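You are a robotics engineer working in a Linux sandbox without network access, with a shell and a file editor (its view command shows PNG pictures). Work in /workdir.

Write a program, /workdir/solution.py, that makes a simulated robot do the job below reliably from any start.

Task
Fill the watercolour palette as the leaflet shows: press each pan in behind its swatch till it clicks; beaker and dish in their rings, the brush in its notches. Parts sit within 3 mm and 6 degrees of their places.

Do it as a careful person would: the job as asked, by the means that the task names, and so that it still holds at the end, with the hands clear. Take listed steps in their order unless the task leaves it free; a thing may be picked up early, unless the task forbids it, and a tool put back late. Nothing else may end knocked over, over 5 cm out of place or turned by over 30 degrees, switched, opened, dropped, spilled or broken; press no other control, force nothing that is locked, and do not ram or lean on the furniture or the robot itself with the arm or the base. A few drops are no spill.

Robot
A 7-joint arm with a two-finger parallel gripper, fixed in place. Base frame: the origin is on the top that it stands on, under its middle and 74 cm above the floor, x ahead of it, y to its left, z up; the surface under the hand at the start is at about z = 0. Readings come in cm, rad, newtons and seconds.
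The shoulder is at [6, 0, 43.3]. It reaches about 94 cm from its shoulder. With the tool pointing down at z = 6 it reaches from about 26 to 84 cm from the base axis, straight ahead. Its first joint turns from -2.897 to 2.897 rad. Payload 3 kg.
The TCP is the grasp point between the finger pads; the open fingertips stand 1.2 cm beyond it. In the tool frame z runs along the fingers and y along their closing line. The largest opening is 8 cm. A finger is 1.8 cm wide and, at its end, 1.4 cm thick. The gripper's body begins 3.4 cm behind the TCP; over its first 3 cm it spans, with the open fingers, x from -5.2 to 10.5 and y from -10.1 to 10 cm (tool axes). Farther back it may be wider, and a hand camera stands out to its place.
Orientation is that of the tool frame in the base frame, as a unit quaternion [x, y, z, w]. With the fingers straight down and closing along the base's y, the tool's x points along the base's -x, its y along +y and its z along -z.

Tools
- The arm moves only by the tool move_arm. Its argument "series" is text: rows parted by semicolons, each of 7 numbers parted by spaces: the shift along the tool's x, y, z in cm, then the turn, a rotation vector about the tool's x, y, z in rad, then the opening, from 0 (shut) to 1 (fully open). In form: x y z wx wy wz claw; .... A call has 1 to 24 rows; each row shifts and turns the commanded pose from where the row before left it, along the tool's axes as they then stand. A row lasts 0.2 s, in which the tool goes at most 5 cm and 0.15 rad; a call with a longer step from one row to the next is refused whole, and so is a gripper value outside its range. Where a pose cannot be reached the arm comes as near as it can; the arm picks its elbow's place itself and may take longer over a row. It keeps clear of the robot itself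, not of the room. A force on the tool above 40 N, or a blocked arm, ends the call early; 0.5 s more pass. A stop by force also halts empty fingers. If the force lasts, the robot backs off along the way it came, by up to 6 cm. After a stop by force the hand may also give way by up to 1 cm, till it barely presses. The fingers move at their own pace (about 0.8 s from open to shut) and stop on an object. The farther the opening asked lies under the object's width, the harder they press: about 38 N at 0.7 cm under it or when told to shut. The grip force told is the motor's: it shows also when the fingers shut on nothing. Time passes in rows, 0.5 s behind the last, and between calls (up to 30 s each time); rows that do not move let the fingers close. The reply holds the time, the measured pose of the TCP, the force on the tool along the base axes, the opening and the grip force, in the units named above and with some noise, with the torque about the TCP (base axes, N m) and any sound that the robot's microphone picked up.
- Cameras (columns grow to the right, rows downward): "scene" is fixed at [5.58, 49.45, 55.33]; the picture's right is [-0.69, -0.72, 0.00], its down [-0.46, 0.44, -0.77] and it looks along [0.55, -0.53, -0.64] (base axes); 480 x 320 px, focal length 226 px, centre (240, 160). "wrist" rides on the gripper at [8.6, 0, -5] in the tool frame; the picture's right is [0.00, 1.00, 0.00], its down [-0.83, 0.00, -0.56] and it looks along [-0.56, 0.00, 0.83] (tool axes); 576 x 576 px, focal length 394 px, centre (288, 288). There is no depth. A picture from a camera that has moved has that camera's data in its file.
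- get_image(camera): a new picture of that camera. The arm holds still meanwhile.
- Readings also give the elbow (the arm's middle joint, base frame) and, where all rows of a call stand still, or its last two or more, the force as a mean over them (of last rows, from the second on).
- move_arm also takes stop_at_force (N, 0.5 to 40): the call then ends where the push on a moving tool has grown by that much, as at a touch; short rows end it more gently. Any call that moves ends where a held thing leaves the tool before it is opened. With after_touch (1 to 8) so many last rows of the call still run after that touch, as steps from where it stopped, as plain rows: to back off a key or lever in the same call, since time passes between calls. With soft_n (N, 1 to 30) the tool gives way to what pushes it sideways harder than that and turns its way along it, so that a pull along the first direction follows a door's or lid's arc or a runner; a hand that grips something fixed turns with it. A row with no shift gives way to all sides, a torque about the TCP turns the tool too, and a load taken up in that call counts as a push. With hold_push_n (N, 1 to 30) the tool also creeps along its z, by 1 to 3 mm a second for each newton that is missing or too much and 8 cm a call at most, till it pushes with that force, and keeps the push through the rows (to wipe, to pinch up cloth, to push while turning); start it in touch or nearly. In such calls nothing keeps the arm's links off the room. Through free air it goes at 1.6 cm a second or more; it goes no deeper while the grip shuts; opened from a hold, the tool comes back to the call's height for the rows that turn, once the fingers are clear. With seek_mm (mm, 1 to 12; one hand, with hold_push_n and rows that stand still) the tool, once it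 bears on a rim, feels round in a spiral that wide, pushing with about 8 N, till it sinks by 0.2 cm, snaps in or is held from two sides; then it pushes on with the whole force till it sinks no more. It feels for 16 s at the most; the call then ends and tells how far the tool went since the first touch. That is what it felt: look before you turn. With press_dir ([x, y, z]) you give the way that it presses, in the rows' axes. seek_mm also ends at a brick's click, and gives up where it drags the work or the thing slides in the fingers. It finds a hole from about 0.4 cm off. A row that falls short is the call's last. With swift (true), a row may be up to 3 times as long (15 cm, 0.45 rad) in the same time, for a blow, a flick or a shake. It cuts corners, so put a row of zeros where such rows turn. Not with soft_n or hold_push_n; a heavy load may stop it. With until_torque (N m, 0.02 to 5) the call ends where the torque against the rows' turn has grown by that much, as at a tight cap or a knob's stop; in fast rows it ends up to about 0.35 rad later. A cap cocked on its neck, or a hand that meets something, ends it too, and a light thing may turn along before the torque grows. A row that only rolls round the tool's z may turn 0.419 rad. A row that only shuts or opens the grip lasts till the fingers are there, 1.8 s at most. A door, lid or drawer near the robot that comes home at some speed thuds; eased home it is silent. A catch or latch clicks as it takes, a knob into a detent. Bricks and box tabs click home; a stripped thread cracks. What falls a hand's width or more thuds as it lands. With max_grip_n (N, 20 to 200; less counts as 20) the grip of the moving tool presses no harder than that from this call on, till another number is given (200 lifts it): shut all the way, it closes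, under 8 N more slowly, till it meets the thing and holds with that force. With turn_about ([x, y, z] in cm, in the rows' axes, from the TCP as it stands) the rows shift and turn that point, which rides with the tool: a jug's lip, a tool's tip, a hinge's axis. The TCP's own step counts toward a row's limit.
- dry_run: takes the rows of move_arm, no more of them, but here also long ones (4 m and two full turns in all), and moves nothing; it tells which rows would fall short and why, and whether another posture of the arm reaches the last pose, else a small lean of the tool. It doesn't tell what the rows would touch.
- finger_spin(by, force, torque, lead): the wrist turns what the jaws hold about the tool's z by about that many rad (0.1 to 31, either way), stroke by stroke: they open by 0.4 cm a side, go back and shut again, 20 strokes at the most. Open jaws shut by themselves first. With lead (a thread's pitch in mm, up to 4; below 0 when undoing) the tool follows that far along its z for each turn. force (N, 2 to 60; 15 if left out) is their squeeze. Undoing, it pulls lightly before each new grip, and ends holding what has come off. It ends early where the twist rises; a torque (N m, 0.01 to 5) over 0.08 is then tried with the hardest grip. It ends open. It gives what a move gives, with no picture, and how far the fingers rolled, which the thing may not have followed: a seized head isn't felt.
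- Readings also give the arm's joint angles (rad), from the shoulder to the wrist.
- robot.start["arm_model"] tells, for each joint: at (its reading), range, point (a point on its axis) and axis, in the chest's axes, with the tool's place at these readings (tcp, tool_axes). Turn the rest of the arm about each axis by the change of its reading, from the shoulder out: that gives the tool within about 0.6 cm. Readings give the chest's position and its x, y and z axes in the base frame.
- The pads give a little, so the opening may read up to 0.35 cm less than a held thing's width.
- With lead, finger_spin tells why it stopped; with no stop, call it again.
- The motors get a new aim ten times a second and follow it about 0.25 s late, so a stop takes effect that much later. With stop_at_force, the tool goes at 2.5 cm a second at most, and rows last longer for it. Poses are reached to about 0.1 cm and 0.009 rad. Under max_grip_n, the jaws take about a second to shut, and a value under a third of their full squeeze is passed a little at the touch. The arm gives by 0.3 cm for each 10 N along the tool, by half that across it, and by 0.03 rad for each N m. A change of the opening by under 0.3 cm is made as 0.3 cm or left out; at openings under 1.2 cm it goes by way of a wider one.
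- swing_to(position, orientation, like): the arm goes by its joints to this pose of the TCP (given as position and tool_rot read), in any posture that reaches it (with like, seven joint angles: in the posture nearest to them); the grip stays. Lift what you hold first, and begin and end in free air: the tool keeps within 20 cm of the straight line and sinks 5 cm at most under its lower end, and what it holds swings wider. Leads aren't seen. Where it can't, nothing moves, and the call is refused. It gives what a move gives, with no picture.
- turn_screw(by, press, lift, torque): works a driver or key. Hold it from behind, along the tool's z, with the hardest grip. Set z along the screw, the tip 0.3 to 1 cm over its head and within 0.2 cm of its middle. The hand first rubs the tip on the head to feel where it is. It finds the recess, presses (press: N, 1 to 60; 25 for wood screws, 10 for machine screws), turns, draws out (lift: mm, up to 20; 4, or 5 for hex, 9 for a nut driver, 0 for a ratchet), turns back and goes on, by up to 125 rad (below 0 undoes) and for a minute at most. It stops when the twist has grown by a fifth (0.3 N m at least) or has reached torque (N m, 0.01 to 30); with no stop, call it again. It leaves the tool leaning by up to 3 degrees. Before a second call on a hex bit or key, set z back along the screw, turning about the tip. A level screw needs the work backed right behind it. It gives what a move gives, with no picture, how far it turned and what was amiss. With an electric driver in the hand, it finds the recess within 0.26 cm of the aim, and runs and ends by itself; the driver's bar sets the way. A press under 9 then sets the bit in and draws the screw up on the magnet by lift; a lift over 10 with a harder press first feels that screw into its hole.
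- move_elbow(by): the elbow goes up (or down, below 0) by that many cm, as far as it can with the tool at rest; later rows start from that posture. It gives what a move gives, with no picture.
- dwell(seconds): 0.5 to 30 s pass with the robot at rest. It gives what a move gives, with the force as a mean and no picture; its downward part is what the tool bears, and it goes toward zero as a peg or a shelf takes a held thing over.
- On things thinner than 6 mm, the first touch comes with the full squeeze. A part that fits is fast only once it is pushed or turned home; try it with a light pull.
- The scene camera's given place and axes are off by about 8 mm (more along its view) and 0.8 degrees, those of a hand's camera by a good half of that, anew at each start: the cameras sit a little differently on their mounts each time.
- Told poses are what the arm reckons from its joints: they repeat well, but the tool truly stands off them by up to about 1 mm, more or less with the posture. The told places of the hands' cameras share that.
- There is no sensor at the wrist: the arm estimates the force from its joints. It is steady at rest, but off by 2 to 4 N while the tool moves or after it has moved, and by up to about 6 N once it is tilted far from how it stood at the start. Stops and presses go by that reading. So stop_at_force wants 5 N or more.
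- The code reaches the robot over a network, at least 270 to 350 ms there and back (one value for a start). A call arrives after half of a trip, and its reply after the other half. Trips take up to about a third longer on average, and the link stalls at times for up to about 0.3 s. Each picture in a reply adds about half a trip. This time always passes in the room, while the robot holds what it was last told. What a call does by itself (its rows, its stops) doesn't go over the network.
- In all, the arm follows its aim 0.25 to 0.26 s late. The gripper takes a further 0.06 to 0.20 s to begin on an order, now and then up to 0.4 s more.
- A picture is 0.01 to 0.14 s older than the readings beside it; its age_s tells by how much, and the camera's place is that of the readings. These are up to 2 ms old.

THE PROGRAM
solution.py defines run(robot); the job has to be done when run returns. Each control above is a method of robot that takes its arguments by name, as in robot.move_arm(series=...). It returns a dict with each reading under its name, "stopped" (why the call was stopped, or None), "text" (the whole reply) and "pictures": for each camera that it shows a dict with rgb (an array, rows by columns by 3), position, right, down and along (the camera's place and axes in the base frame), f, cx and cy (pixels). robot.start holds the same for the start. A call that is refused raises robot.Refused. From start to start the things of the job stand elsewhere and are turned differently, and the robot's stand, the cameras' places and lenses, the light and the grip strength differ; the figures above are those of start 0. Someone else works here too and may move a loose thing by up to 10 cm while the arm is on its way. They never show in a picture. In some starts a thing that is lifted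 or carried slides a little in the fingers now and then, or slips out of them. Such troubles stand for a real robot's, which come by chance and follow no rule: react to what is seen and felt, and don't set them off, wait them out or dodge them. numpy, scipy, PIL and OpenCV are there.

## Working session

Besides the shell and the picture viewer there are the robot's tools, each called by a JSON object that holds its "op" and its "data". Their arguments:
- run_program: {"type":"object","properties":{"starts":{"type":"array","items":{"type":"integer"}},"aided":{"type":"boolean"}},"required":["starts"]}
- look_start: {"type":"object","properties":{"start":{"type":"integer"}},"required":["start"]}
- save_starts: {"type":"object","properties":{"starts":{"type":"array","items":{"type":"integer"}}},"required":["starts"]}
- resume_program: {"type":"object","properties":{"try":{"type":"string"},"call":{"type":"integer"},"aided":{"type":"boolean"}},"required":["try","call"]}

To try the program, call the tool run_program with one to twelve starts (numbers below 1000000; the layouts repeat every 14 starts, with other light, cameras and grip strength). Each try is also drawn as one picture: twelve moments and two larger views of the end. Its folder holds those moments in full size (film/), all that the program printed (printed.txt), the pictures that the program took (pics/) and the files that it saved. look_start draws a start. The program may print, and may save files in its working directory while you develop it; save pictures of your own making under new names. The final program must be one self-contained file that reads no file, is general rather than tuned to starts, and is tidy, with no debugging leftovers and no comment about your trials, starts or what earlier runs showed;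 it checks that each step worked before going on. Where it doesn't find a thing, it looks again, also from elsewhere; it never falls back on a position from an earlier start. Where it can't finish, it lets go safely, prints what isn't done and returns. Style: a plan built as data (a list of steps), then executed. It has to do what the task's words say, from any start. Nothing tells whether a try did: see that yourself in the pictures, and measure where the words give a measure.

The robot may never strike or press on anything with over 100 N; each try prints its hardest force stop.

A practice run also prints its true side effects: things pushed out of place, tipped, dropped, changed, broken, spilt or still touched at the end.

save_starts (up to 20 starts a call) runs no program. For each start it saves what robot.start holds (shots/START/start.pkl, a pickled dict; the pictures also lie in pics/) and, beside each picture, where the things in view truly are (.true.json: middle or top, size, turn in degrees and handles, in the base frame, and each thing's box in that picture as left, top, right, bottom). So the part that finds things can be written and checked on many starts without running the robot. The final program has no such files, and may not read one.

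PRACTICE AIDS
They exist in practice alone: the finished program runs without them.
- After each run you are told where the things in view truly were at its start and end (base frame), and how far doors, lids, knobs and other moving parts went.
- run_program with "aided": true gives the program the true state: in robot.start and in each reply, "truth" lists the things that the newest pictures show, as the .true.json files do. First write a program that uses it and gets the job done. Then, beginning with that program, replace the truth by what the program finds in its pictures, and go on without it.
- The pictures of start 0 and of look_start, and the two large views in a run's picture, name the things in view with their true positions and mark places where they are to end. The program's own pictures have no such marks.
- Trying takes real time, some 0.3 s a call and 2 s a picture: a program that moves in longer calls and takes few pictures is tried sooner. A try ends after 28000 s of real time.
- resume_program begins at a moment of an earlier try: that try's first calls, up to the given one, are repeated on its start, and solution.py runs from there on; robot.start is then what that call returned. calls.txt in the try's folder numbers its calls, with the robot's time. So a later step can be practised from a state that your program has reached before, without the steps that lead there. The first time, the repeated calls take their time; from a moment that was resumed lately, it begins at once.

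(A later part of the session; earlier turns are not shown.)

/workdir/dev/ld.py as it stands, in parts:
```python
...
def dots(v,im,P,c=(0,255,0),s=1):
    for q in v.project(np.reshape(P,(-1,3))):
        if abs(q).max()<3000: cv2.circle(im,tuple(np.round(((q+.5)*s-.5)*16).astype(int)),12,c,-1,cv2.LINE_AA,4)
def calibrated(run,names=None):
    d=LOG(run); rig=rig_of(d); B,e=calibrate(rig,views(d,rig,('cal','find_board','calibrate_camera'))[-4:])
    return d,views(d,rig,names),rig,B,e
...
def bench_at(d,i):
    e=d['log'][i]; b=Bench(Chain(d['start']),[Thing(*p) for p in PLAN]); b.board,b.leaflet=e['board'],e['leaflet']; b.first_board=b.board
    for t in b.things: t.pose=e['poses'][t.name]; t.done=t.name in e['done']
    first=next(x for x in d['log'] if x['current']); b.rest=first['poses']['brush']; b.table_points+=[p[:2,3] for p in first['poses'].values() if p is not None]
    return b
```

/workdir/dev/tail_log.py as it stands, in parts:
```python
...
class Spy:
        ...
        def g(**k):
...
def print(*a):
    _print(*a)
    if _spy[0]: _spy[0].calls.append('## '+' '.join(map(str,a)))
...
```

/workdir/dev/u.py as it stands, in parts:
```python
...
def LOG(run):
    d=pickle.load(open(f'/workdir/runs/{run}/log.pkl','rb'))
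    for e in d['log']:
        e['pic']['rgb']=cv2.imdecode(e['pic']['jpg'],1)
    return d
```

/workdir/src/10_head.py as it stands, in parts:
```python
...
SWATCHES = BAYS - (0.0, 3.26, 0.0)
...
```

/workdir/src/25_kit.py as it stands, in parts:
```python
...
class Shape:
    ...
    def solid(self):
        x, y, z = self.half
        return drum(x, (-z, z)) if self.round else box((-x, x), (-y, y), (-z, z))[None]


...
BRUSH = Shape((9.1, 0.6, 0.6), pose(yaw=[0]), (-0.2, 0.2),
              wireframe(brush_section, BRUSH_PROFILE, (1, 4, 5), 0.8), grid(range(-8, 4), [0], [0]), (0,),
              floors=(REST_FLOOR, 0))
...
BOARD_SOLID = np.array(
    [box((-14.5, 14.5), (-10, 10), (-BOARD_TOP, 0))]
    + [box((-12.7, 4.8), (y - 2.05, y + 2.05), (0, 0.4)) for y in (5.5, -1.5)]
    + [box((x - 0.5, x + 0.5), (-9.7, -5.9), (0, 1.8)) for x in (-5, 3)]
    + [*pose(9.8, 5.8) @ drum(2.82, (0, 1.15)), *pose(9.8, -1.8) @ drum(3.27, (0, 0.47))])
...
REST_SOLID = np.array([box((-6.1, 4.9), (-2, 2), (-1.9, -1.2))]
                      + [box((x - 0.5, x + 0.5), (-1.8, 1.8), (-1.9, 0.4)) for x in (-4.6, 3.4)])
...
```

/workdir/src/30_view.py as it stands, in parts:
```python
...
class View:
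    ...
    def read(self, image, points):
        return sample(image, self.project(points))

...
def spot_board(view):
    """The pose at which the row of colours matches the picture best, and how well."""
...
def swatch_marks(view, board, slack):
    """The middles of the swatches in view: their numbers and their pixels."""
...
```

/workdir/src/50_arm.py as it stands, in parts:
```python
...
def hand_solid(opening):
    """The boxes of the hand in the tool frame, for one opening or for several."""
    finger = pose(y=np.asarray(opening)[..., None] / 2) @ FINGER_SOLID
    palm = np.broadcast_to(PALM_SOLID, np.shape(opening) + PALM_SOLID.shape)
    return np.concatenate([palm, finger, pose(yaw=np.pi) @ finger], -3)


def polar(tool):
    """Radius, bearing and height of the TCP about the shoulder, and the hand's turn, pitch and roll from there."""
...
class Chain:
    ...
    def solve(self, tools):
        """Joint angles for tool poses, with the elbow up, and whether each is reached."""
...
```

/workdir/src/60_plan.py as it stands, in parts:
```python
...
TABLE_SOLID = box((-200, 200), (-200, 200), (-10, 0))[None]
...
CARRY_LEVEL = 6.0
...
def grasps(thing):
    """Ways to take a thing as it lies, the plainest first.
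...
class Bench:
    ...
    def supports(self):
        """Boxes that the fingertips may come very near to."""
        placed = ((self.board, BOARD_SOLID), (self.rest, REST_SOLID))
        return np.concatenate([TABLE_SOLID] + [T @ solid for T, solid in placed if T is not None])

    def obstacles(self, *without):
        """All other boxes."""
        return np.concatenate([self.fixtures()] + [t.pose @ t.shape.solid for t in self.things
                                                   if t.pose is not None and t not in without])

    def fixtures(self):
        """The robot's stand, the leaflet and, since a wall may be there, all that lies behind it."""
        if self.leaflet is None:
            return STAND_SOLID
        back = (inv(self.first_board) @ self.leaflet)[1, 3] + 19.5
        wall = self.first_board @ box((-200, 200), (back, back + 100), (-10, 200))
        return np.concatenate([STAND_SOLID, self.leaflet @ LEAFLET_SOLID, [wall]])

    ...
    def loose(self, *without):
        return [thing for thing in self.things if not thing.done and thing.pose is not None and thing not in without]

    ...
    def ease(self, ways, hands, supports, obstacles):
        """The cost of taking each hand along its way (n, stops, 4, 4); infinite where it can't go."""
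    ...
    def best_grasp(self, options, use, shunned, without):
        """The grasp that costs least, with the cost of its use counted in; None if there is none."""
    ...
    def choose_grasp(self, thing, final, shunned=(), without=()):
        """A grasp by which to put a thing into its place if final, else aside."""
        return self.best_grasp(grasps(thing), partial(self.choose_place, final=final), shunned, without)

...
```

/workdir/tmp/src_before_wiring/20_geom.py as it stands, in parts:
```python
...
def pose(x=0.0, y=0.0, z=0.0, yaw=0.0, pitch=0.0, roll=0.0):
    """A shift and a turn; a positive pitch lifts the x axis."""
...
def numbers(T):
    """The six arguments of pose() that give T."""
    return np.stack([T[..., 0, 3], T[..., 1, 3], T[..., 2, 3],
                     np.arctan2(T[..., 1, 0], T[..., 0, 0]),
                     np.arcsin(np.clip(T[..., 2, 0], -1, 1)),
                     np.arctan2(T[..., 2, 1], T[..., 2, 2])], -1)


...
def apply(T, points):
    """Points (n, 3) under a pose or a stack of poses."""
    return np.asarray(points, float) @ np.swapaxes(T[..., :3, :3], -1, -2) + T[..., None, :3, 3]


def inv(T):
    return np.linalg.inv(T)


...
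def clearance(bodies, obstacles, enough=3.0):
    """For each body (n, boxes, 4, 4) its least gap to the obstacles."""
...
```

```bash
cd /workdir && for s in 29 32 25; do grep "heard\|## T\|==" runs/019_start$s/trace.txt | grep -B4 -A3 "did not click" | cut -c1-135 | sed 's/move_ slide<//; s/q3=[-0-9.]* //'; echo; done; grep -n "above 40\|stopped" runs/019_start32/trace.txt | grep -v "changed by" | cut -c1-250
```

```text
== grey pan
373 594s press_in<put p=[51.85, 18.61, 3.85] F=[-8.2, -2.9, 19.7] w=3.09 g=45.0 heard: snap
== white pan
391 617s lower<<genexpr> p=[49.72, 16.5, 3.74] F=[0.0, -0.8, -0.8] w=3.09 g=44.9 heard: snap | stopped in row 9: t
## Trouble: the white pan did not click in.
416 648s slide<recover p=[49.79, 16.56, 7.98] F=[-0.1, 1.6, 0.2] w=3.07 g=43.9 heard: pop
== white pan
439 679s press_in<put p=[49.52, 16.44, 3.69] F=[-7.0, -2.0, 19.4] w=3.09 g=44.9 heard: snap

## Trouble: the pink pan is not in the fingers.
== pink pan
148 270s lower<<genexpr> p=[32.4, 35.45, 3.73] F=[0.4, 0.2, -1.2] w=3.11 g=25.8 heard: snap | stopped in row 9: the
170 298s press_in<put p=[32.54, 35.55, 3.87] F=[-1.2, -3.0, 4.6] w=3.08 g=25.8 heard: pop | stopped in row 2: the 
## Trouble: the pink pan did not click in.
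== pink pan
198 336s press_in<put p=[32.41, 35.52, 3.68] F=[-6.1, -5.5, 20.0] w=3.11 g=26.1 heard: snap
== purple pan
--
== teal pan
258 415s press_in<put p=[23.69, 28.8, 3.92] F=[-1.3, -0.5, 14.3] w=2.03 g=26.3 heard: snap
== green pan
277 439s lower<<genexpr> p=[26.56, 28.5, 3.72] F=[-2.4, -1.1, -3.5] w=3.11 g=25.7 heard: snap | stopped in row 8: t
## Trouble: the green pan did not click in.
303 472s slide<recover p=[26.62, 28.5, 7.95] F=[-1.7, -0.3, -2.0] w=3.08 g=25.4 heard: pop
== green pan
327 505s press_in<put p=[26.54, 28.48, 3.72] F=[-4.3, -3.6, 15.1] w=3.11 g=26.4 heard: snap

== red pan
== red pan
120 219s press_in<put p=[67.85, 17.57, 3.72] F=[-13.7, -3.7, 21.5] w=3.12 g=39.8 heard: snap
== pink pan
## Trouble: the pink pan did not click in.
== pink pan
191 315s press_in<put p=[65.92, 15.61, 3.8] F=[-5.5, 1.6, 14.4] w=3.12 g=39.0 heard: snap
== purple pan

136:123 216s swing swing<travel<carry p=[57.31, 25.95, 7.74] F=[-0.9, -0.5, -2.0] w=0.0 g=19.1 q3=0.02 stopped: the held thing left the tool; the commanded pose is now the measured one
186:170 298s move_ slide<press_in<put p=[32.54, 35.55, 3.87] F=[-1.2, -3.0, 4.6] w=3.08 g=25.8 q3=-0.01 heard: pop | stopped in row 2: the force on the tool passed its limit at 44 N (the readings are from after the stop); the commanded pose is now th
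```

```bash
cd /workdir && grep -n "==\|## T" runs/019_start29/trace.txt | tr '\n' ';'; echo; awk '/== white pan/,/== beaker/' runs/019_start29/trace.txt | grep -v "press_in" | cut -c1-130 | sed 's/move_ slide<//; s/q3=[-0-9.]* //; s/F=\[[^]]*\]//' | head -70
```

```text
29:== yellow pan;54:== orange pan;77:== red pan;89:## Trouble: the red pan is not in the fingers.;92:== red pan;128:== red pan;151:== pink pan;171:== pink pan;183:## Trouble: the pink pan is not in the fingers.;186:== pink pan;216:== pink pan;239:== purple pan;263:== blue pan;283:== blue pan;306:== teal pan;329:== green pan;354:== brown pan;377:== black pan;401:== grey pan;426:== white pan;465:## Trouble: the white pan did not click in.;475:== white pan;498:== beaker;525:== dish;555:== brush;575:## Trouble: the board is not to be seen.;591:== brush;611:## Trouble: the board is not to be seen.;627:== brush;660:## The palette is filled.;
== white pan
378 600s grip<approach p=[51.85, 18.58, 10.63]  w=4.4 g=0.0 
379 602s swing swing<travel<approach p=[52.84, 46.85, 7.21]  w=4.4 g=0.1 
380 picture 86 approach
381 604s slide<approach p=[52.76, 47.0, 3.6]  w=4.4 g=0.1 
382 picture 87 approach
383 dry every row is in reach
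384 606s slide<take p=[52.83, 46.99, 2.95]  w=4.4 g=0.1 
385 607s take<step p=[52.83, 46.95, 1.94]  w=4.4 g=0.1 
386 609s grip<take p=[52.82, 46.95, 1.94]  w=3.09 g=44.8 
387 611s slide<take p=[52.85, 46.91, 7.99]  w=3.09 g=45.5 
388 613s swing swing<travel<carry p=[49.74, 16.44, 7.89]  w=3.09 g=44.9 
389 picture 88 carry
390 615s slide<lower p=[49.75, 16.55, 5.3]  w=3.09 g=45.3 
391 617s lower<<genexpr> p=[49.72, 16.5, 3.74]  w=3.09 g=44.9 heard: snap | stopped in row
397 625s grip<release p=[49.72, 16.5, 3.73]  w=4.0 g=0.1 
405 635s grip<release p=[49.72, 16.54, 3.76]  w=4.07 g=0.2 
413 644s grip<release p=[49.74, 16.55, 3.79]  w=4.07 g=0.0 
## Trouble: the white pan did not click in.
416 648s slide<recover p=[49.79, 16.56, 7.98]  w=3.07 g=43.9 heard: pop
417 650s swing swing<travel<carry p=[52.22, 45.74, 7.86]  w=3.07 g=44.7 
418 picture 89 carry
419 652s slide<lower p=[52.23, 45.75, 3.72]  w=3.07 g=44.8 
420 655s lower<<genexpr> p=[52.21, 45.76, 2.18]  w=3.07 g=45.0 stopped in row 8: the force o
421 656s release<put p=[52.21, 45.76, 2.19]  w=3.07 g=44.8 
422 657s grip<release p=[52.2, 45.71, 2.18]  w=4.07 g=0.1 
423 659s slide<put p=[52.16, 45.71, 9.16]  w=4.07 g=0.0 
cpu 73
== white pan
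424 660s grip<approach p=[52.21, 45.7, 9.14]  w=4.37 g=0.1 
425 662s swing swing<travel<approach p=[52.24, 45.72, 7.29]  w=4.37 g=0.1 
426 picture 90 approach
427 663s slide<approach p=[52.22, 45.71, 3.62]  w=4.37 g=0.1 
428 picture 91 approach
429 dry every row is in reach
430 665s slide<take p=[52.19, 45.69, 2.95]  w=4.37 g=0.0 
431 667s take<step p=[52.18, 45.68, 1.9]  w=4.37 g=0.2 
432 668s grip<take p=[52.17, 45.68, 1.9]  w=3.09 g=44.7 
433 670s slide<take p=[52.14, 45.64, 7.83]  w=3.09 g=44.8 
434 672s swing swing<travel<carry p=[49.73, 16.5, 7.94]  w=3.09 g=45.4 
435 picture 92 carry
436 674s slide<lower p=[49.5, 16.44, 5.36]  w=3.09 g=44.9 
437 676s lower<<genexpr> p=[49.52, 16.45, 3.82]  w=3.09 g=44.9 stopped in row 9: the force o
441 682s grip<release p=[49.51, 16.44, 3.68]  w=4.0 g=0.0 
442 683s slide<put p=[49.48, 16.4, 10.52]  w=4.0 g=0.1 
443 picture 93 put
## in_place white pan [0.03, -0.0, 0.0] 0.46 n=1 truth (array([-0.05, -0.06,  0.  ]), 0)
cpu 73
== beaker
```

```bash
cd /workdir && cat > dev/tr.sh <<'EOF'
#!/bin/bash
# tr.sh RUN from to  (line numbers) compact trace
sed -n "$2,$3p" /workdir/runs/$1/trace.txt | grep -v "^cpu\| dry every" | sed 's/move_ slide<//; s/swing swing<travel</~/; s/q3=[-0-9.]* //; s/ g=[0-9.]*//; s/the force on the tool changed.*/touch/; s/; the commanded pose.*//; s/picture/pic/' | cut -c1-${4:-120}
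EOF
chmod +x dev/tr.sh; dev/tr.sh 019_start29 84 128; dev/tr.sh 019_start29 160 172; dev/tr.sh 019_start29 272 284
```

```text
76 128s slide<take p=[44.99, -0.36, 2.92] F=[0.2, 0.8, 0.8] w=3.3 
77 130s take<step p=[45.08, -0.35, 1.95] F=[0.5, 0.3, 1.2] w=3.3 
78 131s grip<take p=[45.08, -0.35, 1.96] F=[0.6, 0.5, 1.4] w=2.0 
79 133s slide<take p=[45.01, -0.31, 7.82] F=[0.5, 0.2, 0.1] w=2.0 
80 136s ~carry p=[42.73, 21.4, 7.79] F=[0.1, 1.5, 0.2] w=0.0 stopped: the held thing left the tool
## Trouble: the red pan is not in the fingers.
81 137s recover<persist p=[42.74, 21.17, 9.8] F=[0.5, 1.4, 1.2] w=0.0 
== red pan
82 140s ~looks_from p=[45.44, 25.53, 25.29] F=[0.5, 0.9, -1.1] w=0.0 
83 pic 23 search
84 144s ~looks_from p=[42.88, 7.87, 16.34] F=[0.2, -0.1, 0.3] w=0.0 
85 pic 24 search
86 155s ~looks_from p=[53.78, 47.18, 16.47] F=[0.4, 0.8, -0.5] w=0.0 
87 pic 25 study
88 159s ~looks_from p=[45.46, 39.03, 15.57] F=[0.0, -0.1, 1.0] w=0.0 
89 pic 26 study
90 164s ~looks_from p=[63.94, 46.11, 17.34] F=[0.8, 0.3, -1.0] w=0.0 
91 pic 27 study
92 176s ~looks_from p=[44.9, 20.7, 16.49] F=[0.6, 1.4, -1.2] w=0.0 
93 pic 28 study
94 180s ~looks_from p=[41.19, 10.35, 15.52] F=[0.1, 0.9, 1.0] w=0.0 
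95 pic 29 study
96 184s ~looks_from p=[54.34, 16.78, 17.37] F=[-0.7, 0.4, 0.8] w=0.0 
97 pic 30 study
98 192s grip<approach p=[54.33, 16.77, 17.36] F=[-0.7, 0.6, 0.8] w=3.3 
99 196s ~approach p=[42.73, 19.83, 7.5] F=[0.5, 0.7, 0.4] w=3.3 
100 pic 31 approach
101 198s slide<approach p=[42.84, 19.62, 5.37] F=[-1.0, 1.0, 2.1] w=3.3 
102 pic 32 approach
104 200s slide<take p=[42.9, 19.62, 4.75] F=[0.5, 0.2, 0.9] w=3.3 
105 201s take<step p=[42.9, 19.62, 3.7] F=[-0.6, 0.2, 1.3] w=3.3 
106 203s grip<take p=[42.9, 19.62, 3.72] F=[-0.7, 0.2, 1.5] w=2.02 
107 204s slide<take p=[42.73, 19.94, 8.07] F=[-0.6, 0.1, -0.2] w=2.02 
108 206s ~carry p=[37.26, 31.01, 7.9] F=[-0.6, -0.1, 1.3] w=2.02 
109 pic 33 carry
110 208s slide<lower p=[37.27, 30.92, 3.48] F=[-0.7, 0.9, 0.2] w=2.02 
111 211s lower<<genexpr> p=[37.28, 30.96, 2.03] F=[-0.3, 0.8, 1.9] w=2.02 stopped in row 8: touch
112 212s release<put p=[37.28, 30.97, 2.03] F=[-0.5, 0.8, 1.8] w=2.02 
113 213s grip<release p=[37.28, 30.97, 2.03] F=[-0.3, 0.8, 2.0] w=2.91 
114 215s slide<put p=[37.27, 30.92, 9.05] F=[-0.6, 0.1, -0.4] w=2.91 
115 216s recover<persist p=[37.27, 30.93, 10.99] F=[0.4, 0.9, 0.9] w=2.91 
== red pan
144 256s grip<take p=[53.41, 37.38, 1.92] F=[-1.0, -0.1, 0.0] w=2.0 
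145 258s slide<take p=[53.42, 37.38, 7.9] F=[0.4, 1.2, 0.5] w=2.0 
146 261s ~carry p=[43.66, 37.26, 7.9] F=[-1.0, -0.1, 1.3] w=2.0 
147 pic 40 carry
148 263s slide<lower p=[43.67, 37.27, 3.54] F=[0.0, -1.0, 1.7] w=2.0 
149 266s lower<<genexpr> p=[43.69, 37.25, 1.93] F=[-1.1, -0.2, 1.7] w=2.0 stopped in row 9: touch
150 267s release<put p=[43.69, 37.26, 1.93] F=[-1.0, -0.2, 1.4] w=2.0 
151 268s grip<release p=[43.69, 37.25, 1.92] F=[-0.9, -0.1, 0.9] w=2.9 
152 269s slide<put p=[43.63, 37.22, 8.88] F=[-0.7, 0.1, -0.4] w=2.9 
153 270s recover<persist p=[43.64, 37.25, 10.88] F=[0.6, 0.5, -0.6] w=2.9 
== pink pan
154 272s grip<approach p=[43.62, 37.24, 10.88] F=[0.2, 0.2, -0.3] w=4.4 
243 415s grip<take p=[60.32, 38.24, 1.89] F=[1.0, 2.2, 1.5] w=2.0 
244 417s slide<take p=[60.26, 38.17, 7.83] F=[-0.8, 1.8, 0.6] w=2.0 
245 421s ~carry p=[43.67, 37.28, 7.84] F=[-0.8, 1.1, 0.0] w=2.0 
246 pic 61 carry
247 423s slide<lower p=[43.69, 37.26, 3.47] F=[-0.6, 0.9, 1.0] w=2.0 
248 425s lower<<genexpr> p=[43.71, 37.31, 1.88] F=[-0.9, 0.9, 0.6] w=2.0 stopped in row 9: touch
249 426s release<put p=[43.71, 37.31, 1.89] F=[-0.8, 1.1, 0.4] w=2.0 
250 428s grip<release p=[43.7, 37.31, 1.88] F=[-0.7, 1.1, 0.1] w=2.9 
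251 429s slide<put p=[43.69, 37.24, 8.89] F=[-0.3, 1.9, 0.8] w=2.9 
252 430s recover<persist p=[43.61, 37.22, 10.83] F=[0.0, 1.3, -0.1] w=2.9 
== blue pan
253 432s grip<approach p=[43.6, 37.21, 10.88] F=[-0.6, 1.0, 0.0] w=4.4 
```

```bash
cd /workdir && n=$(grep -n "== pink" runs/019_start25/trace.txt | head -1 | cut -d: -f1); dev/tr.sh 019_start25 $((n+8)) $((n+45)); grep -n "==\|## T" runs/019_start25/trace.txt | tr '\n' ';'; dev/tr.sh 019_start29 560 592
```

```text
132 233s take<step p=[73.09, 33.07, 1.9] F=[-0.7, 1.4, -1.0] w=4.81 
133 234s grip<take p=[73.07, 33.08, 1.87] F=[-0.8, 1.5, -1.1] w=3.46 
134 236s slide<take p=[73.06, 33.09, 7.86] F=[-0.2, 0.6, -0.1] w=3.46 
135 238s ~carry p=[65.89, 15.5, 7.91] F=[-0.1, 1.7, -0.9] w=3.46 
136 pic 36 carry
137 240s slide<lower p=[65.89, 15.5, 5.29] F=[0.4, -0.7, -1.5] w=3.46 
138 243s lower<<genexpr> p=[65.97, 15.56, 4.1] F=[0.9, 1.8, -0.9] w=3.46 stopped in row 8: touch
139 244s slide<lower p=[66.0, 15.76, 5.3] F=[-1.3, 1.8, -1.9] w=3.46 
140 246s lower<<genexpr> p=[66.02, 15.74, 4.0] F=[0.7, 0.5, -1.1] w=3.12 stopped in row 8: touch
141 248s press_in<put p=[66.05, 15.76, 3.92] F=[-2.4, -0.5, 5.6] w=3.12 
142 249s press_in<put p=[66.05, 15.76, 3.91] F=[-6.7, -1.5, 13.0] w=3.12 
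143 250s press_in<put p=[66.06, 15.75, 3.91] F=[-9.2, -2.2, 17.8] w=3.12 
144 251s press_in<put p=[66.08, 15.75, 3.91] F=[-11.7, -2.9, 22.4] w=3.12 
145 253s press_in<put p=[66.08, 15.74, 3.89] F=[-11.7, -3.8, 27.6] w=3.12 
146 254s release<press_in p=[66.08, 15.74, 3.89] F=[-2.1, 0.1, 2.3] w=3.12 
147 256s grip<release p=[66.07, 15.74, 3.8] F=[0.2, 1.2, -1.2] w=4.03 
148 257s press_in<put p=[66.08, 15.73, 4.0] F=[-0.7, 0.9, -2.0] w=4.03 
149 258s grip<press_in p=[66.07, 15.75, 3.98] F=[-1.3, 0.7, -1.2] w=3.12 
150 259s press_in<put p=[66.08, 15.75, 3.95] F=[-5.8, -0.3, 8.3] w=3.12 
151 261s press_in<put p=[66.09, 15.75, 3.95] F=[-9.3, -1.2, 15.3] w=3.12 
152 262s press_in<put p=[66.09, 15.75, 3.95] F=[-11.5, -1.9, 20.0] w=3.12 
153 263s press_in<put p=[66.1, 15.75, 3.95] F=[-13.9, -2.4, 24.5] w=3.12 
154 264s press_in<put p=[66.11, 15.76, 3.95] F=[-17.2, -3.4, 31.5] w=3.12 
155 265s release<press_in p=[66.1, 15.76, 3.95] F=[-3.4, 0.3, 2.4] w=3.12 
156 266s grip<release p=[66.11, 15.8, 3.85] F=[-1.9, 1.7, -1.0] w=4.0 
157 268s press_in<put p=[66.11, 15.77, 4.07] F=[-0.7, 1.0, -0.6] w=4.0 
158 269s grip<press_in p=[66.09, 15.77, 4.04] F=[-0.6, 0.9, -0.6] w=3.12 
159 270s press_in<put p=[66.1, 15.77, 4.04] F=[-5.1, -0.2, 8.8] w=3.12 
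160 272s press_in<put p=[66.11, 15.77, 4.04] F=[-8.3, -1.3, 15.7] w=3.12 
161 273s press_in<put p=[66.11, 15.77, 4.04] F=[-10.7, -1.8, 20.4] w=3.12 
162 274s press_in<put p=[66.12, 15.77, 4.04] F=[-13.1, -2.5, 24.9] w=3.12 
163 275s press_in<put p=[66.13, 15.78, 4.04] F=[-16.9, -3.2, 32.0] w=3.09 
164 276s release<press_in p=[66.12, 15.78, 4.04] F=[-1.6, 0.7, 2.0] w=3.09 
165 278s grip<release p=[66.13, 15.79, 3.95] F=[0.6, 1.3, 0.4] w=4.0 
166 279s press_in<put p=[66.13, 15.81, 4.17] F=[-1.4, 0.3, 0.8] w=4.0 
167 280s grip<press_in p=[66.12, 15.8, 4.14] F=[-1.3, 0.2, 0.8] w=3.09 
## Trouble: the pink pan did not click in.
168 282s slide<recover p=[66.13, 15.81, 8.04] F=[-0.5, 0.6, -1.5] w=3.09 
27:== yellow pan;67:== orange pan;91:== red pan;113:== red pan;137:== pink pan;181:## Trouble: the pink pan did not click in.;191:== pink pan;214:== purple pan;240:== blue pan;263:== teal pan;264:## Trouble: there is no way to take the brush.;266:== green pan;298:== brown pan;322:== black pan;347:== grey pan;371:== white pan;396:== beaker;424:== dish;451:== brush;484:== teal pan;485:## Trouble: there is no way to take the brush.;493:== teal pan;494:## Trouble: there is no way to take the brush.;499 pic 107 approach
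501 772s slide<take p=[82.5, 28.23, 4.16] F=[-0.1, 2.0, 0.0] w=2.41 
502 774s take<step p=[82.88, 28.31, 2.9] F=[0.2, 1.0, 0.7] w=2.41 
503 775s grip<take p=[82.88, 28.31, 2.89] F=[0.2, 1.0, 1.0] w=1.06 
504 777s slide<take p=[81.64, 27.83, 7.55] F=[0.1, 1.5, 0.9] w=1.06 
505 779s ~carry p=[64.2, 27.01, 10.08] F=[-0.9, 1.7, 0.4] w=1.06 
506 782s ~carry p=[47.49, 23.59, 7.51] F=[0.1, 2.3, 0.7] w=1.06 
507 pic 108 carry
508 786s ~looks_from p=[53.17, 17.77, 29.04] F=[1.2, 0.5, -0.9] w=1.06 
509 pic 109 find_board_again
510 790s ~looks_from p=[45.88, -4.27, 25.73] F=[-0.1, 2.3, 0.9] w=1.06 
511 pic 110 find_board_again
512 797s ~looks_from p=[29.06, 31.97, 29.41] F=[-0.7, 1.9, -0.3] w=1.06 
513 pic 111 find_board_again
## Trouble: the board is not to be seen.
514 799s slide<recover p=[29.05, 31.92, 31.4] F=[-0.2, 1.9, -0.5] w=1.06 
515 804s ~carry p=[82.8, 28.2, 7.66] F=[-0.9, -0.2, 0.8] w=1.06 
516 pic 112 carry
517 806s slide<lower p=[82.83, 28.26, 4.55] F=[-0.5, 1.6, 0.9] w=1.06 
518 808s lower<<genexpr> p=[82.82, 28.24, 2.9] F=[0.0, 1.7, 2.3] w=1.06 stopped in row 8: touch
519 809s release<put p=[82.83, 28.22, 2.91] F=[-0.3, 1.3, 1.9] w=1.06 
520 811s grip<release p=[82.82, 28.33, 2.91] F=[-0.3, 1.3, 1.2] w=1.97 
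521 813s slide<put p=[82.75, 28.23, 9.85] F=[0.1, 0.9, 0.1] w=1.97 
522 815s ~looks_from p=[53.13, 17.77, 29.1] F=[2.2, 1.5, -2.3] w=1.97 
523 pic 113 find_board_again
524 817s ~looks_from p=[57.0, 16.98, 23.77] F=[1.2, 0.6, -0.9] w=1.97 
525 pic 114 inspect
526 819s ~looks_from p=[60.56, 20.64, 23.77] F=[-0.5, 1.3, -1.8] w=1.97 
527 pic 115 inspect
== brush
528 822s grip<approach p=[60.55, 20.62, 23.77] F=[-0.6, 1.3, -1.8] w=2.37 
```

```bash
cd /workdir && grep -h -B2 "grip<take" runs/01[3-9]*/trace.txt | grep -o " w=[0-9.]*" | tr -d 'w=' | paste - - - | awk '{o=$2; w=$3; if ((o>4.7&&o<4.95)||(o>3.6&&o<3.9)) print o,w}' | tr '\n' ';'; cat > dev/t40.py <<'EOF'
exec(open('dev/ld.py').read())
d,V,rig,B,e=calibrated('019_start29')
ims=[]
for i in (108,109,110,111):
    v=V[i]; im=v.rgb.astype('u1').copy(); b=v.e['board']; dots(v,im,apply(b,SWATCHES)); ims.append(im)
    bs,val=spot_board(v); f,p=swatch_marks(v,b,.4); print(i,val,numbers(inv(b)@bs)[:4],f)
cv2.imwrite('tmp/a.png',cv2.resize(np.vstack([np.hstack(ims[:2]),np.hstack(ims[2:])]),None,fx=.8,fy=.8)[...,::-1])
EOF
python dev/t40.py
```

```text
4.81 3.08;4.82 3.12;4.81 3.46;4.81 3.11;4.79 3.11;4.81 3.11;108 0.8473153140375372 [-2.891  5.682 -0.022  0.002] [3]
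109 0.6656941285831218 [-0.179 -0.528 -0.022 -0.025] [ 6  7  8  9 10]
110 0.0 [ 49.952 -24.878  -1.822   2.356] [ 0 10]
111 0.796833485901291 [-0.53   5.432 -0.022  0.012] [7]
```

View /workdir/tmp/a.png

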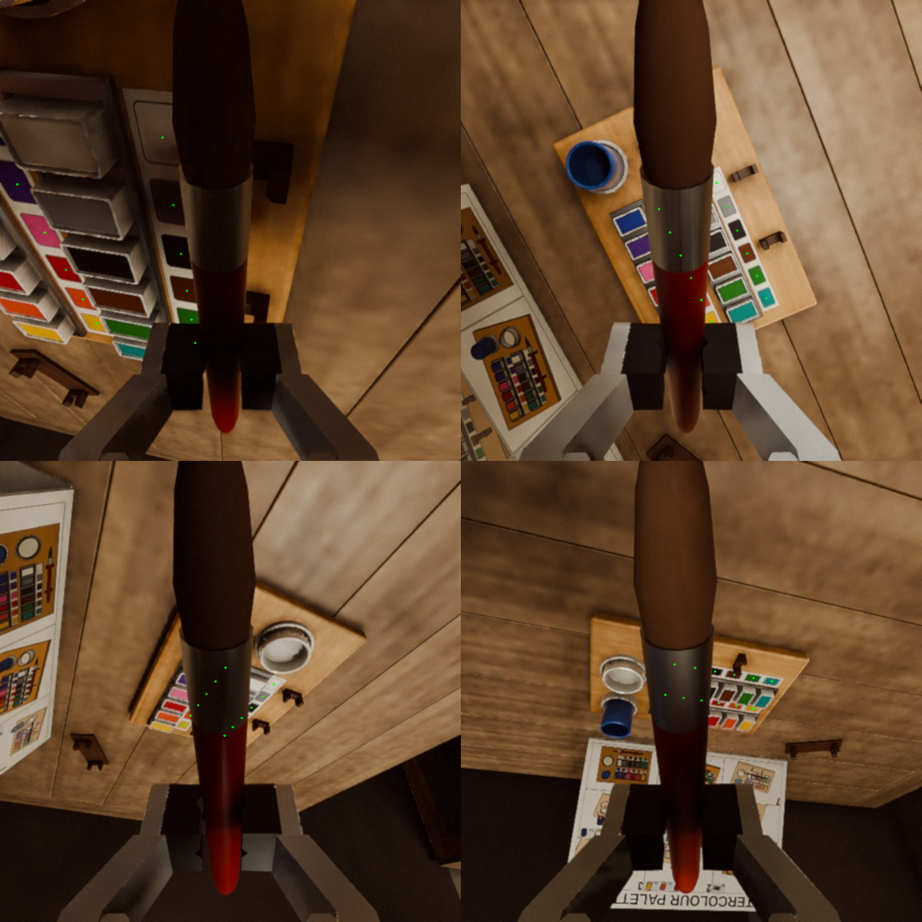

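```bash
cd /workdir && cat > dev/t41.py <<'EOF'
exec(open('dev/ld.py').read())
d=LOG('019_start25'); L=d['log']
i=next(i for i,e in enumerate(L) if e['current']=='green pan'); b=bench_at(d,i)
T={t.name:t for t in b.things}; t=T['teal pan']; br=T['brush']
print(numbers(t.pose),polar(t.pose)[0],numbers(br.pose),polar(br.pose)[0],numbers(b.board),numbers(inv(b.board)@b.leaflet))
print([ (x.name,(x.pose[:2,3]-t.pose[:2,3]).round(1).tolist()) for x in b.loose(t) if np.linalg.norm((x.pose-t.pose)[:3,3])<15])
G=grasps(t); ways=t.pose@np.array([g.tool for g in G])[:,None]@pose(z=[0,-1.5,-3.5,-CARRY_LEVEL])
j,ok=b.chain.solve(ways.reshape(-1,4,4)); ok=ok.reshape(-1,4); print(len(G),'reached',ok.all(1).sum(),ok.sum(0))
sup=np.concatenate([b.supports(),t.pose@t.shape.solid]); ob=b.obstacles(t)
H=hand_solid([g.opening for g in G]); c=b.ease(ways,H,sup,ob); print('finite',np.isfinite(c).sum())
for k in np.flatnonzero(ok.all(1))[:14]:
    s=b.chain.solid(j.reshape(-1,4,7)[k],np.repeat(H[k][None],4,0))
    print(polar(ways[k,0]).round(2),G[k].width,clearance(s,b.supports(),1).min().round(2),clearance(s,t.pose@t.shape.solid,1).min().round(2),clearance(s,b.fixtures(),1).min().round(2),clearance(s,ob,1).min().round(2),c[k])
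print(b.choose_grasp(t,False), b.choose_grasp(br,False) is not None)
EOF
python dev/t41.py; grep -A12 "== teal" runs/011_start11/trace.txt | cut -c1-150 | head -12
```

```text
[80.086 39.365  0.7    0.788  0.     0.   ] 83.89526626846818 [81.388 30.599  1.9   -2.048  0.     0.   ] 81.36112757558838 [60.274 17.717  1.821 -2.354  0.     0.   ] [-4.306 12.58  -1.8   -0.02   0.     1.103]
[('brush', [1.3, -8.8])]
792 reached 67 [ 67 101 130 157]
finite 0
[83.67  0.49  2.18  0.3   0.47  0.  ] 3.2 0 0 1 0 inf
[83.67  0.49  2.18  3.44 -0.47  0.  ] 3.2 0 0 1 0 inf
[83.62  0.49  2.19  0.3   0.58  0.  ] 3.2 0 0 1 0 inf
[83.62  0.49  2.19  3.44 -0.58  0.  ] 3.2 0 0 1 0 inf
[83.67  0.49  1.77  0.3   0.47  0.  ] 3.2 0 0 1 0 inf
[83.67  0.49  1.77  3.44 -0.47  0.  ] 3.2 0 0 1 0 inf
[83.58  0.49  2.19  3.44 -0.7   0.  ] 3.2 -1 0 1 0 inf
[83.62  0.49  1.78  0.3   0.58  0.  ] 3.2 0 0 1 0 inf
[83.62  0.49  1.78  3.44 -0.58  0.  ] 3.2 0 0 1 0 inf
[83.58  0.49  1.78  3.44 -0.7   0.  ] 3.2 -1 0 1 0 inf
[83.66  0.49  2.18  0.08  0.47  0.  ] 3.2 0 0 1 0 inf
[83.66  0.49  2.18  3.22 -0.47  0.  ] 3.2 0 0 1 0 inf
[83.61  0.49  2.19  0.08  0.58  0.  ] 3.2 0 0 1 0 inf
[83.65  0.49  2.19  0.52  0.58  0.  ] 3.2 0 0 1 0 inf
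None True
== teal pan
176 246s swing swing<travel<take p=[76.92, 37.67, 7.95] F=[-1.5, 0.1, 1.0] w=4.0 g=0.0 q3=0.01 
177 picture 43 watch<take<step
178 248s move_ slide<take<step p=[78.74, 38.81, 3.68] F=[-2.5, 0.5, 1.1] w=4.41 g=0.1 q3=0.01 
179 picture 44 watch<take<step
180 dry every row is in reach
181 250s move_ slide<take<step p=[79.08, 38.99, 3.11] F=[-2.6, 0.4, -0.1] w=4.41 g=0.1 q3=0.01 
182 252s move_ slide<take<step p=[79.5, 39.25, 2.17] F=[-1.7, 0.1, 0.5] w=4.41 g=0.2 q3=0.00 
183 253s move_ slide<grip<take p=[79.51, 39.24, 2.16] F=[-1.9, 0.2, 0.6] w=3.14 g=33.9 q3=0.00 
184 255s move_ slide<take<step p=[76.71, 37.53, 8.33] F=[-1.6, 1.2, 0.1] w=3.14 g=34.2 q3=0.02 
185 257s swing swing<travel<put p=[71.91, 31.83, 10.59] F=[-1.0, 1.3, 0.5] w=3.14 g=33.8 q3=0.02 
186 259s swing swing<travel<put p=[66.8, 26.55, 8.2] F=[-2.1, 0.2, 0.0] w=3.12 g=33.9 q3=0.28 
```

```bash
cd /workdir && sed -i 's/,1)\.min/,1.).min/g' dev/t41.py && cat >> dev/t41.py <<'EOF'
k=np.flatnonzero(ok.all(1))[0]; s=b.chain.solid(j.reshape(-1,4,7)[k],np.repeat(H[k][None],4,0))
print(j.reshape(-1,4,7)[k].round(2), b.chain.low, b.chain.high)
for name,boxes in (('table',TABLE_SOLID),('board',b.board@BOARD_SOLID),('rest',b.rest@REST_SOLID),('brush',br.pose@BRUSH.solid)):
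    print(name,clearance(s[0][:,None],boxes,3.).round(2))
print('rake opts',len([g for g in grasps(br) if g.tool[0, 3] * g.tool[0, 2] < -2]), b.best_grasp([g for g in grasps(br) if g.tool[0, 3] * g.tool[0, 2] < -2],lambda g:(0,),(),()) is not None)
EOF
python dev/t41.py
```

```text
[80.086 39.365  0.7    0.788  0.     0.   ] 83.89526626846818 [81.388 30.599  1.9   -2.048  0.     0.   ] 81.36112757558838 [60.274 17.717  1.821 -2.354  0.     0.   ] [-4.306 12.58  -1.8   -0.02   0.     1.103]
[('brush', [1.3, -8.8])]
792 reached 67 [ 67 101 130 157]
finite 0
[83.67  0.49  2.18  0.3   0.47  0.  ] 3.2 -0.11 0.6 1.0 0.43 inf
[83.67  0.49  2.18  3.44 -0.47  0.  ] 3.2 -0.11 0.6 1.0 0.43 inf
[83.62  0.49  2.19  0.3   0.58  0.  ] 3.2 -0.16 0.6 1.0 0.44 inf
[83.62  0.49  2.19  3.44 -0.58  0.  ] 3.2 -0.15 0.59 1.0 0.44 inf
[83.67  0.49  1.77  0.3   0.47  0.  ] 3.2 -0.45 0.59 1.0 0.24 inf
[83.67  0.49  1.77  3.44 -0.47  0.  ] 3.2 -0.46 0.59 1.0 0.23 inf
[83.58  0.49  2.19  3.44 -0.7   0.  ] 3.2 -1.02 0.59 1.0 0.37 inf
[83.62  0.49  1.78  0.3   0.58  0.  ] 3.2 -0.5 0.6 1.0 0.24 inf
[83.62  0.49  1.78  3.44 -0.58  0.  ] 3.2 -0.49 0.59 1.0 0.25 inf
[83.58  0.49  1.78  3.44 -0.7   0.  ] 3.2 -1.47 0.58 1.0 0.23 inf
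[83.66  0.49  2.18  0.08  0.47  0.  ] 3.2 -0.16 0.63 1.0 0.61 inf
[83.66  0.49  2.18  3.22 -0.47  0.  ] 3.2 -0.16 0.63 1.0 0.61 inf
[83.61  0.49  2.19  0.08  0.58  0.  ] 3.2 -0.16 0.63 1.0 0.66 inf
[83.65  0.49  2.19  0.52  0.58  0.  ] 3.2 -0.26 0.63 1.0 -0.06 inf
None True
[[ 0.48  1.63  0.    0.58  0.29  0.5  -0.53]
 [ 0.48  1.48  0.    0.83  0.35  0.41 -0.59]
 [ 0.49  1.36  0.    1.    0.39  0.36 -0.64]
 [ 0.49  1.25  0.    1.15  0.44  0.32 -0.69]] [-2.822 -1.688 -2.822  0.145 -2.822 -0.536 -3.608] [2.822 1.688 2.822 2.997 2.822 3.084 2.037]
table [3.   2.62 3.   3.   3.   3.   2.71 3.   3.   3.   3.   0.68 2.14 3.   0.68 2.14 3.  ]
board [3.   3.   3.   3.   3.   3.   2.55 3.   3.   3.   3.   3.   3.   3.   3.   3.   3.  ]
rest [ 3.    1.92  2.79  3.    3.    3.    3.    3.    3.    3.    3.    3.    3.    3.   -0.02 -0.11  0.99]
brush [3.   1.21 1.71 2.15 3.   3.   3.   3.   3.   3.   3.   3.   3.   3.   0.75 0.43 0.6 ]
rake opts 140 False
```

```bash
cd /workdir && grep -h "in_place \(brush\|beaker\|dish\)" runs/019_*/trace.txt | sort -s -k3,3 | cut -c12-; grep -h "in_place .* pan" runs/019_*/trace.txt | awk '{print $8}' | sort -n | sed -n '1,4p;$p' | tr '\n' ' '; cat >> dev/t41.py <<'EOF'
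O=[g for g in grasps(br) if g.tool[0, 3] * g.tool[0, 2] < -2]
ways=br.pose@np.array([g.tool for g in O])[:,None]@pose(z=[0,-1.5,-3.5,-CARRY_LEVEL])
j,ok=b.chain.solve(ways.reshape(-1,4,4)); ok=ok.reshape(-1,4); print(ok.all(1).sum()); H=hand_solid([g.opening for g in O])
for k in np.flatnonzero(ok.all(1))[:14]:
    s=b.chain.solid(j.reshape(-1,4,7)[k],np.repeat(H[k][None],4,0))
    print(polar(ways[k,0]).round(2),[clearance(s,x,1.).min().round(2) for x in (TABLE_SOLID,b.board@BOARD_SOLID,b.rest@REST_SOLID,br.pose@BRUSH.solid,b.fixtures(),b.obstacles(br))], clearance(s[0][:,None],b.obstacles(br),1.).argmin())
EOF
python dev/t41.py | tail -15 | sed 's/np.float64//g'
```

```text
 beaker [-0.04, 0.0, -0.02] 0.59 n=3 truth (array([0.03, 0.07, 0.  ]), 0)
 beaker [0.02, 0.01, -0.06] 0.59 n=3 truth (array([-0.04, -0.  ,  0.  ]), 0)
 beaker [-0.01, 0.01, -0.06] 0.60 n=3 truth (array([-0.1,  0. ,  0. ]), 0)
 beaker [0.07, -0.05, -0.08] 0.59 n=3 truth (array([0.1, 0.1, 0. ]), 0)
 beaker [0.08, 0.02, -0.06] 0.65 n=3 truth (array([-0.11,  0.07,  0.  ]), 0)
 beaker [-0.02, 0.08, -0.06] 0.64 n=3 truth (array([-0.1,  0. ,  0. ]), 0)
 brush [-0.13, 0.01, 0.02] 0.59 n=3 truth (array([-0.09,  0.09,  0.05]), 1)
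 brush [-0.03, -0.0, -0.02] 0.57 n=3 truth (array([-0.02,  0.02,  0.05]), 0)
 brush [0.06, 0.04, -0.04] 0.63 n=3 truth (array([-0.  ,  0.  ,  0.05]), 0)
 brush [0.1, 0.04, -0.06] 0.62 n=3 truth (array([0.1 , 0.1 , 0.05]), 0)
 brush [-0.08, 0.03, 0.04] 0.62 n=3 truth (array([-0.09,  0.09,  0.05]), 0)
 brush [0.12, 0.1, -0.04] 0.64 n=3 truth (array([0.1 , 0.1 , 0.05]), 0)
 dish [0.01, -0.09, -0.06] 0.53 n=3 truth (array([-0.04,  0.1 ,  0.  ]), 0)
 dish [0.09, -0.06, -0.02] 0.46 n=3 truth (array([-0.11, -0.11,  0.  ]), 0)
 dish [0.0, 0.0, -0.02] 0.51 n=3 truth (array([0., 0., 0.]), 0)
 dish [0.07, 0.06, -0.08] 0.56 n=3 truth (array([0.1, 0.1, 0. ]), 0)
 dish [-0.01, -0.09, -0.06] 0.54 n=3 truth (array([-0.11,  0.03,  0.  ]), 0)
 dish [-0.09, -0.08, -0.04] 0.56 n=3 truth (array([ 0.1, -0.1,  0. ]), 0)
0.40 0.41 0.42 0.42 0.61 28
[77.31  0.34  2.6   0.75  0.47  0.  ] [(1.0), (0.14), (0.79), (0.6), (-2.62), (-2.62)] 3
[77.28  0.34  2.61  0.75  0.58  0.  ] [(1.0), (-0.47), (0.77), (0.6), (-2.88), (-2.88)] 3
[77.31  0.34  3.    0.75  0.47  0.  ] [(1.0), (0.54), (0.79), (0.6), (-2.44), (-2.44)] 3
[77.28  0.34  3.01  0.75  0.58  0.  ] [(1.0), (-0.07), (0.77), (0.6), (-2.7), (-2.7)] 3
[77.22  0.34  2.58  3.89 -0.47  0.2 ] [(0.59), (0.66), (0.66), (0.46), (-1.0), (-1.0)] 3
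[77.22  0.34  2.58  0.75  0.47 -0.2 ] [(0.59), (-0.02), (0.65), (0.49), (-1.04), (-1.04)] 3
[77.41  0.34  2.58  0.76  0.47  0.2 ] [(0.59), (0.2), (0.6), (0.49), (-3.91), (-3.91)] 3
[77.18  0.34  2.6   0.75  0.58 -0.2 ] [(0.59), (-1.16), (0.72), (0.49), (-1.37), (-1.59)] 1
[77.38  0.34  2.6   0.76  0.58  0.2 ] [(0.59), (-0.48), (0.68), (0.49), (-4.1), (-4.1)] 3
[77.16  0.34  2.97  3.89 -0.47  0.2 ] [(0.98), (1.0), (0.79), (0.47), (-0.76), (-0.76)] 3
[77.16  0.34  2.97  0.75  0.47 -0.2 ] [(0.98), (0.37), (0.79), (0.49), (-0.79), (-0.79)] 3
[77.46  0.34  2.97  0.76  0.47  0.2 ] [(0.98), (0.52), (0.81), (0.49), (-3.8), (-3.8)] 3
[77.13  0.34  2.99  0.75  0.58 -0.2 ] [(0.98), (-0.77), (0.77), (0.49), (-1.12), (-1.37)] 1
[77.43  0.34  2.99  0.76  0.58  0.2 ] [(0.98), (-0.09), (0.81), (0.49), (-4.0), (-4.0)] 3
```

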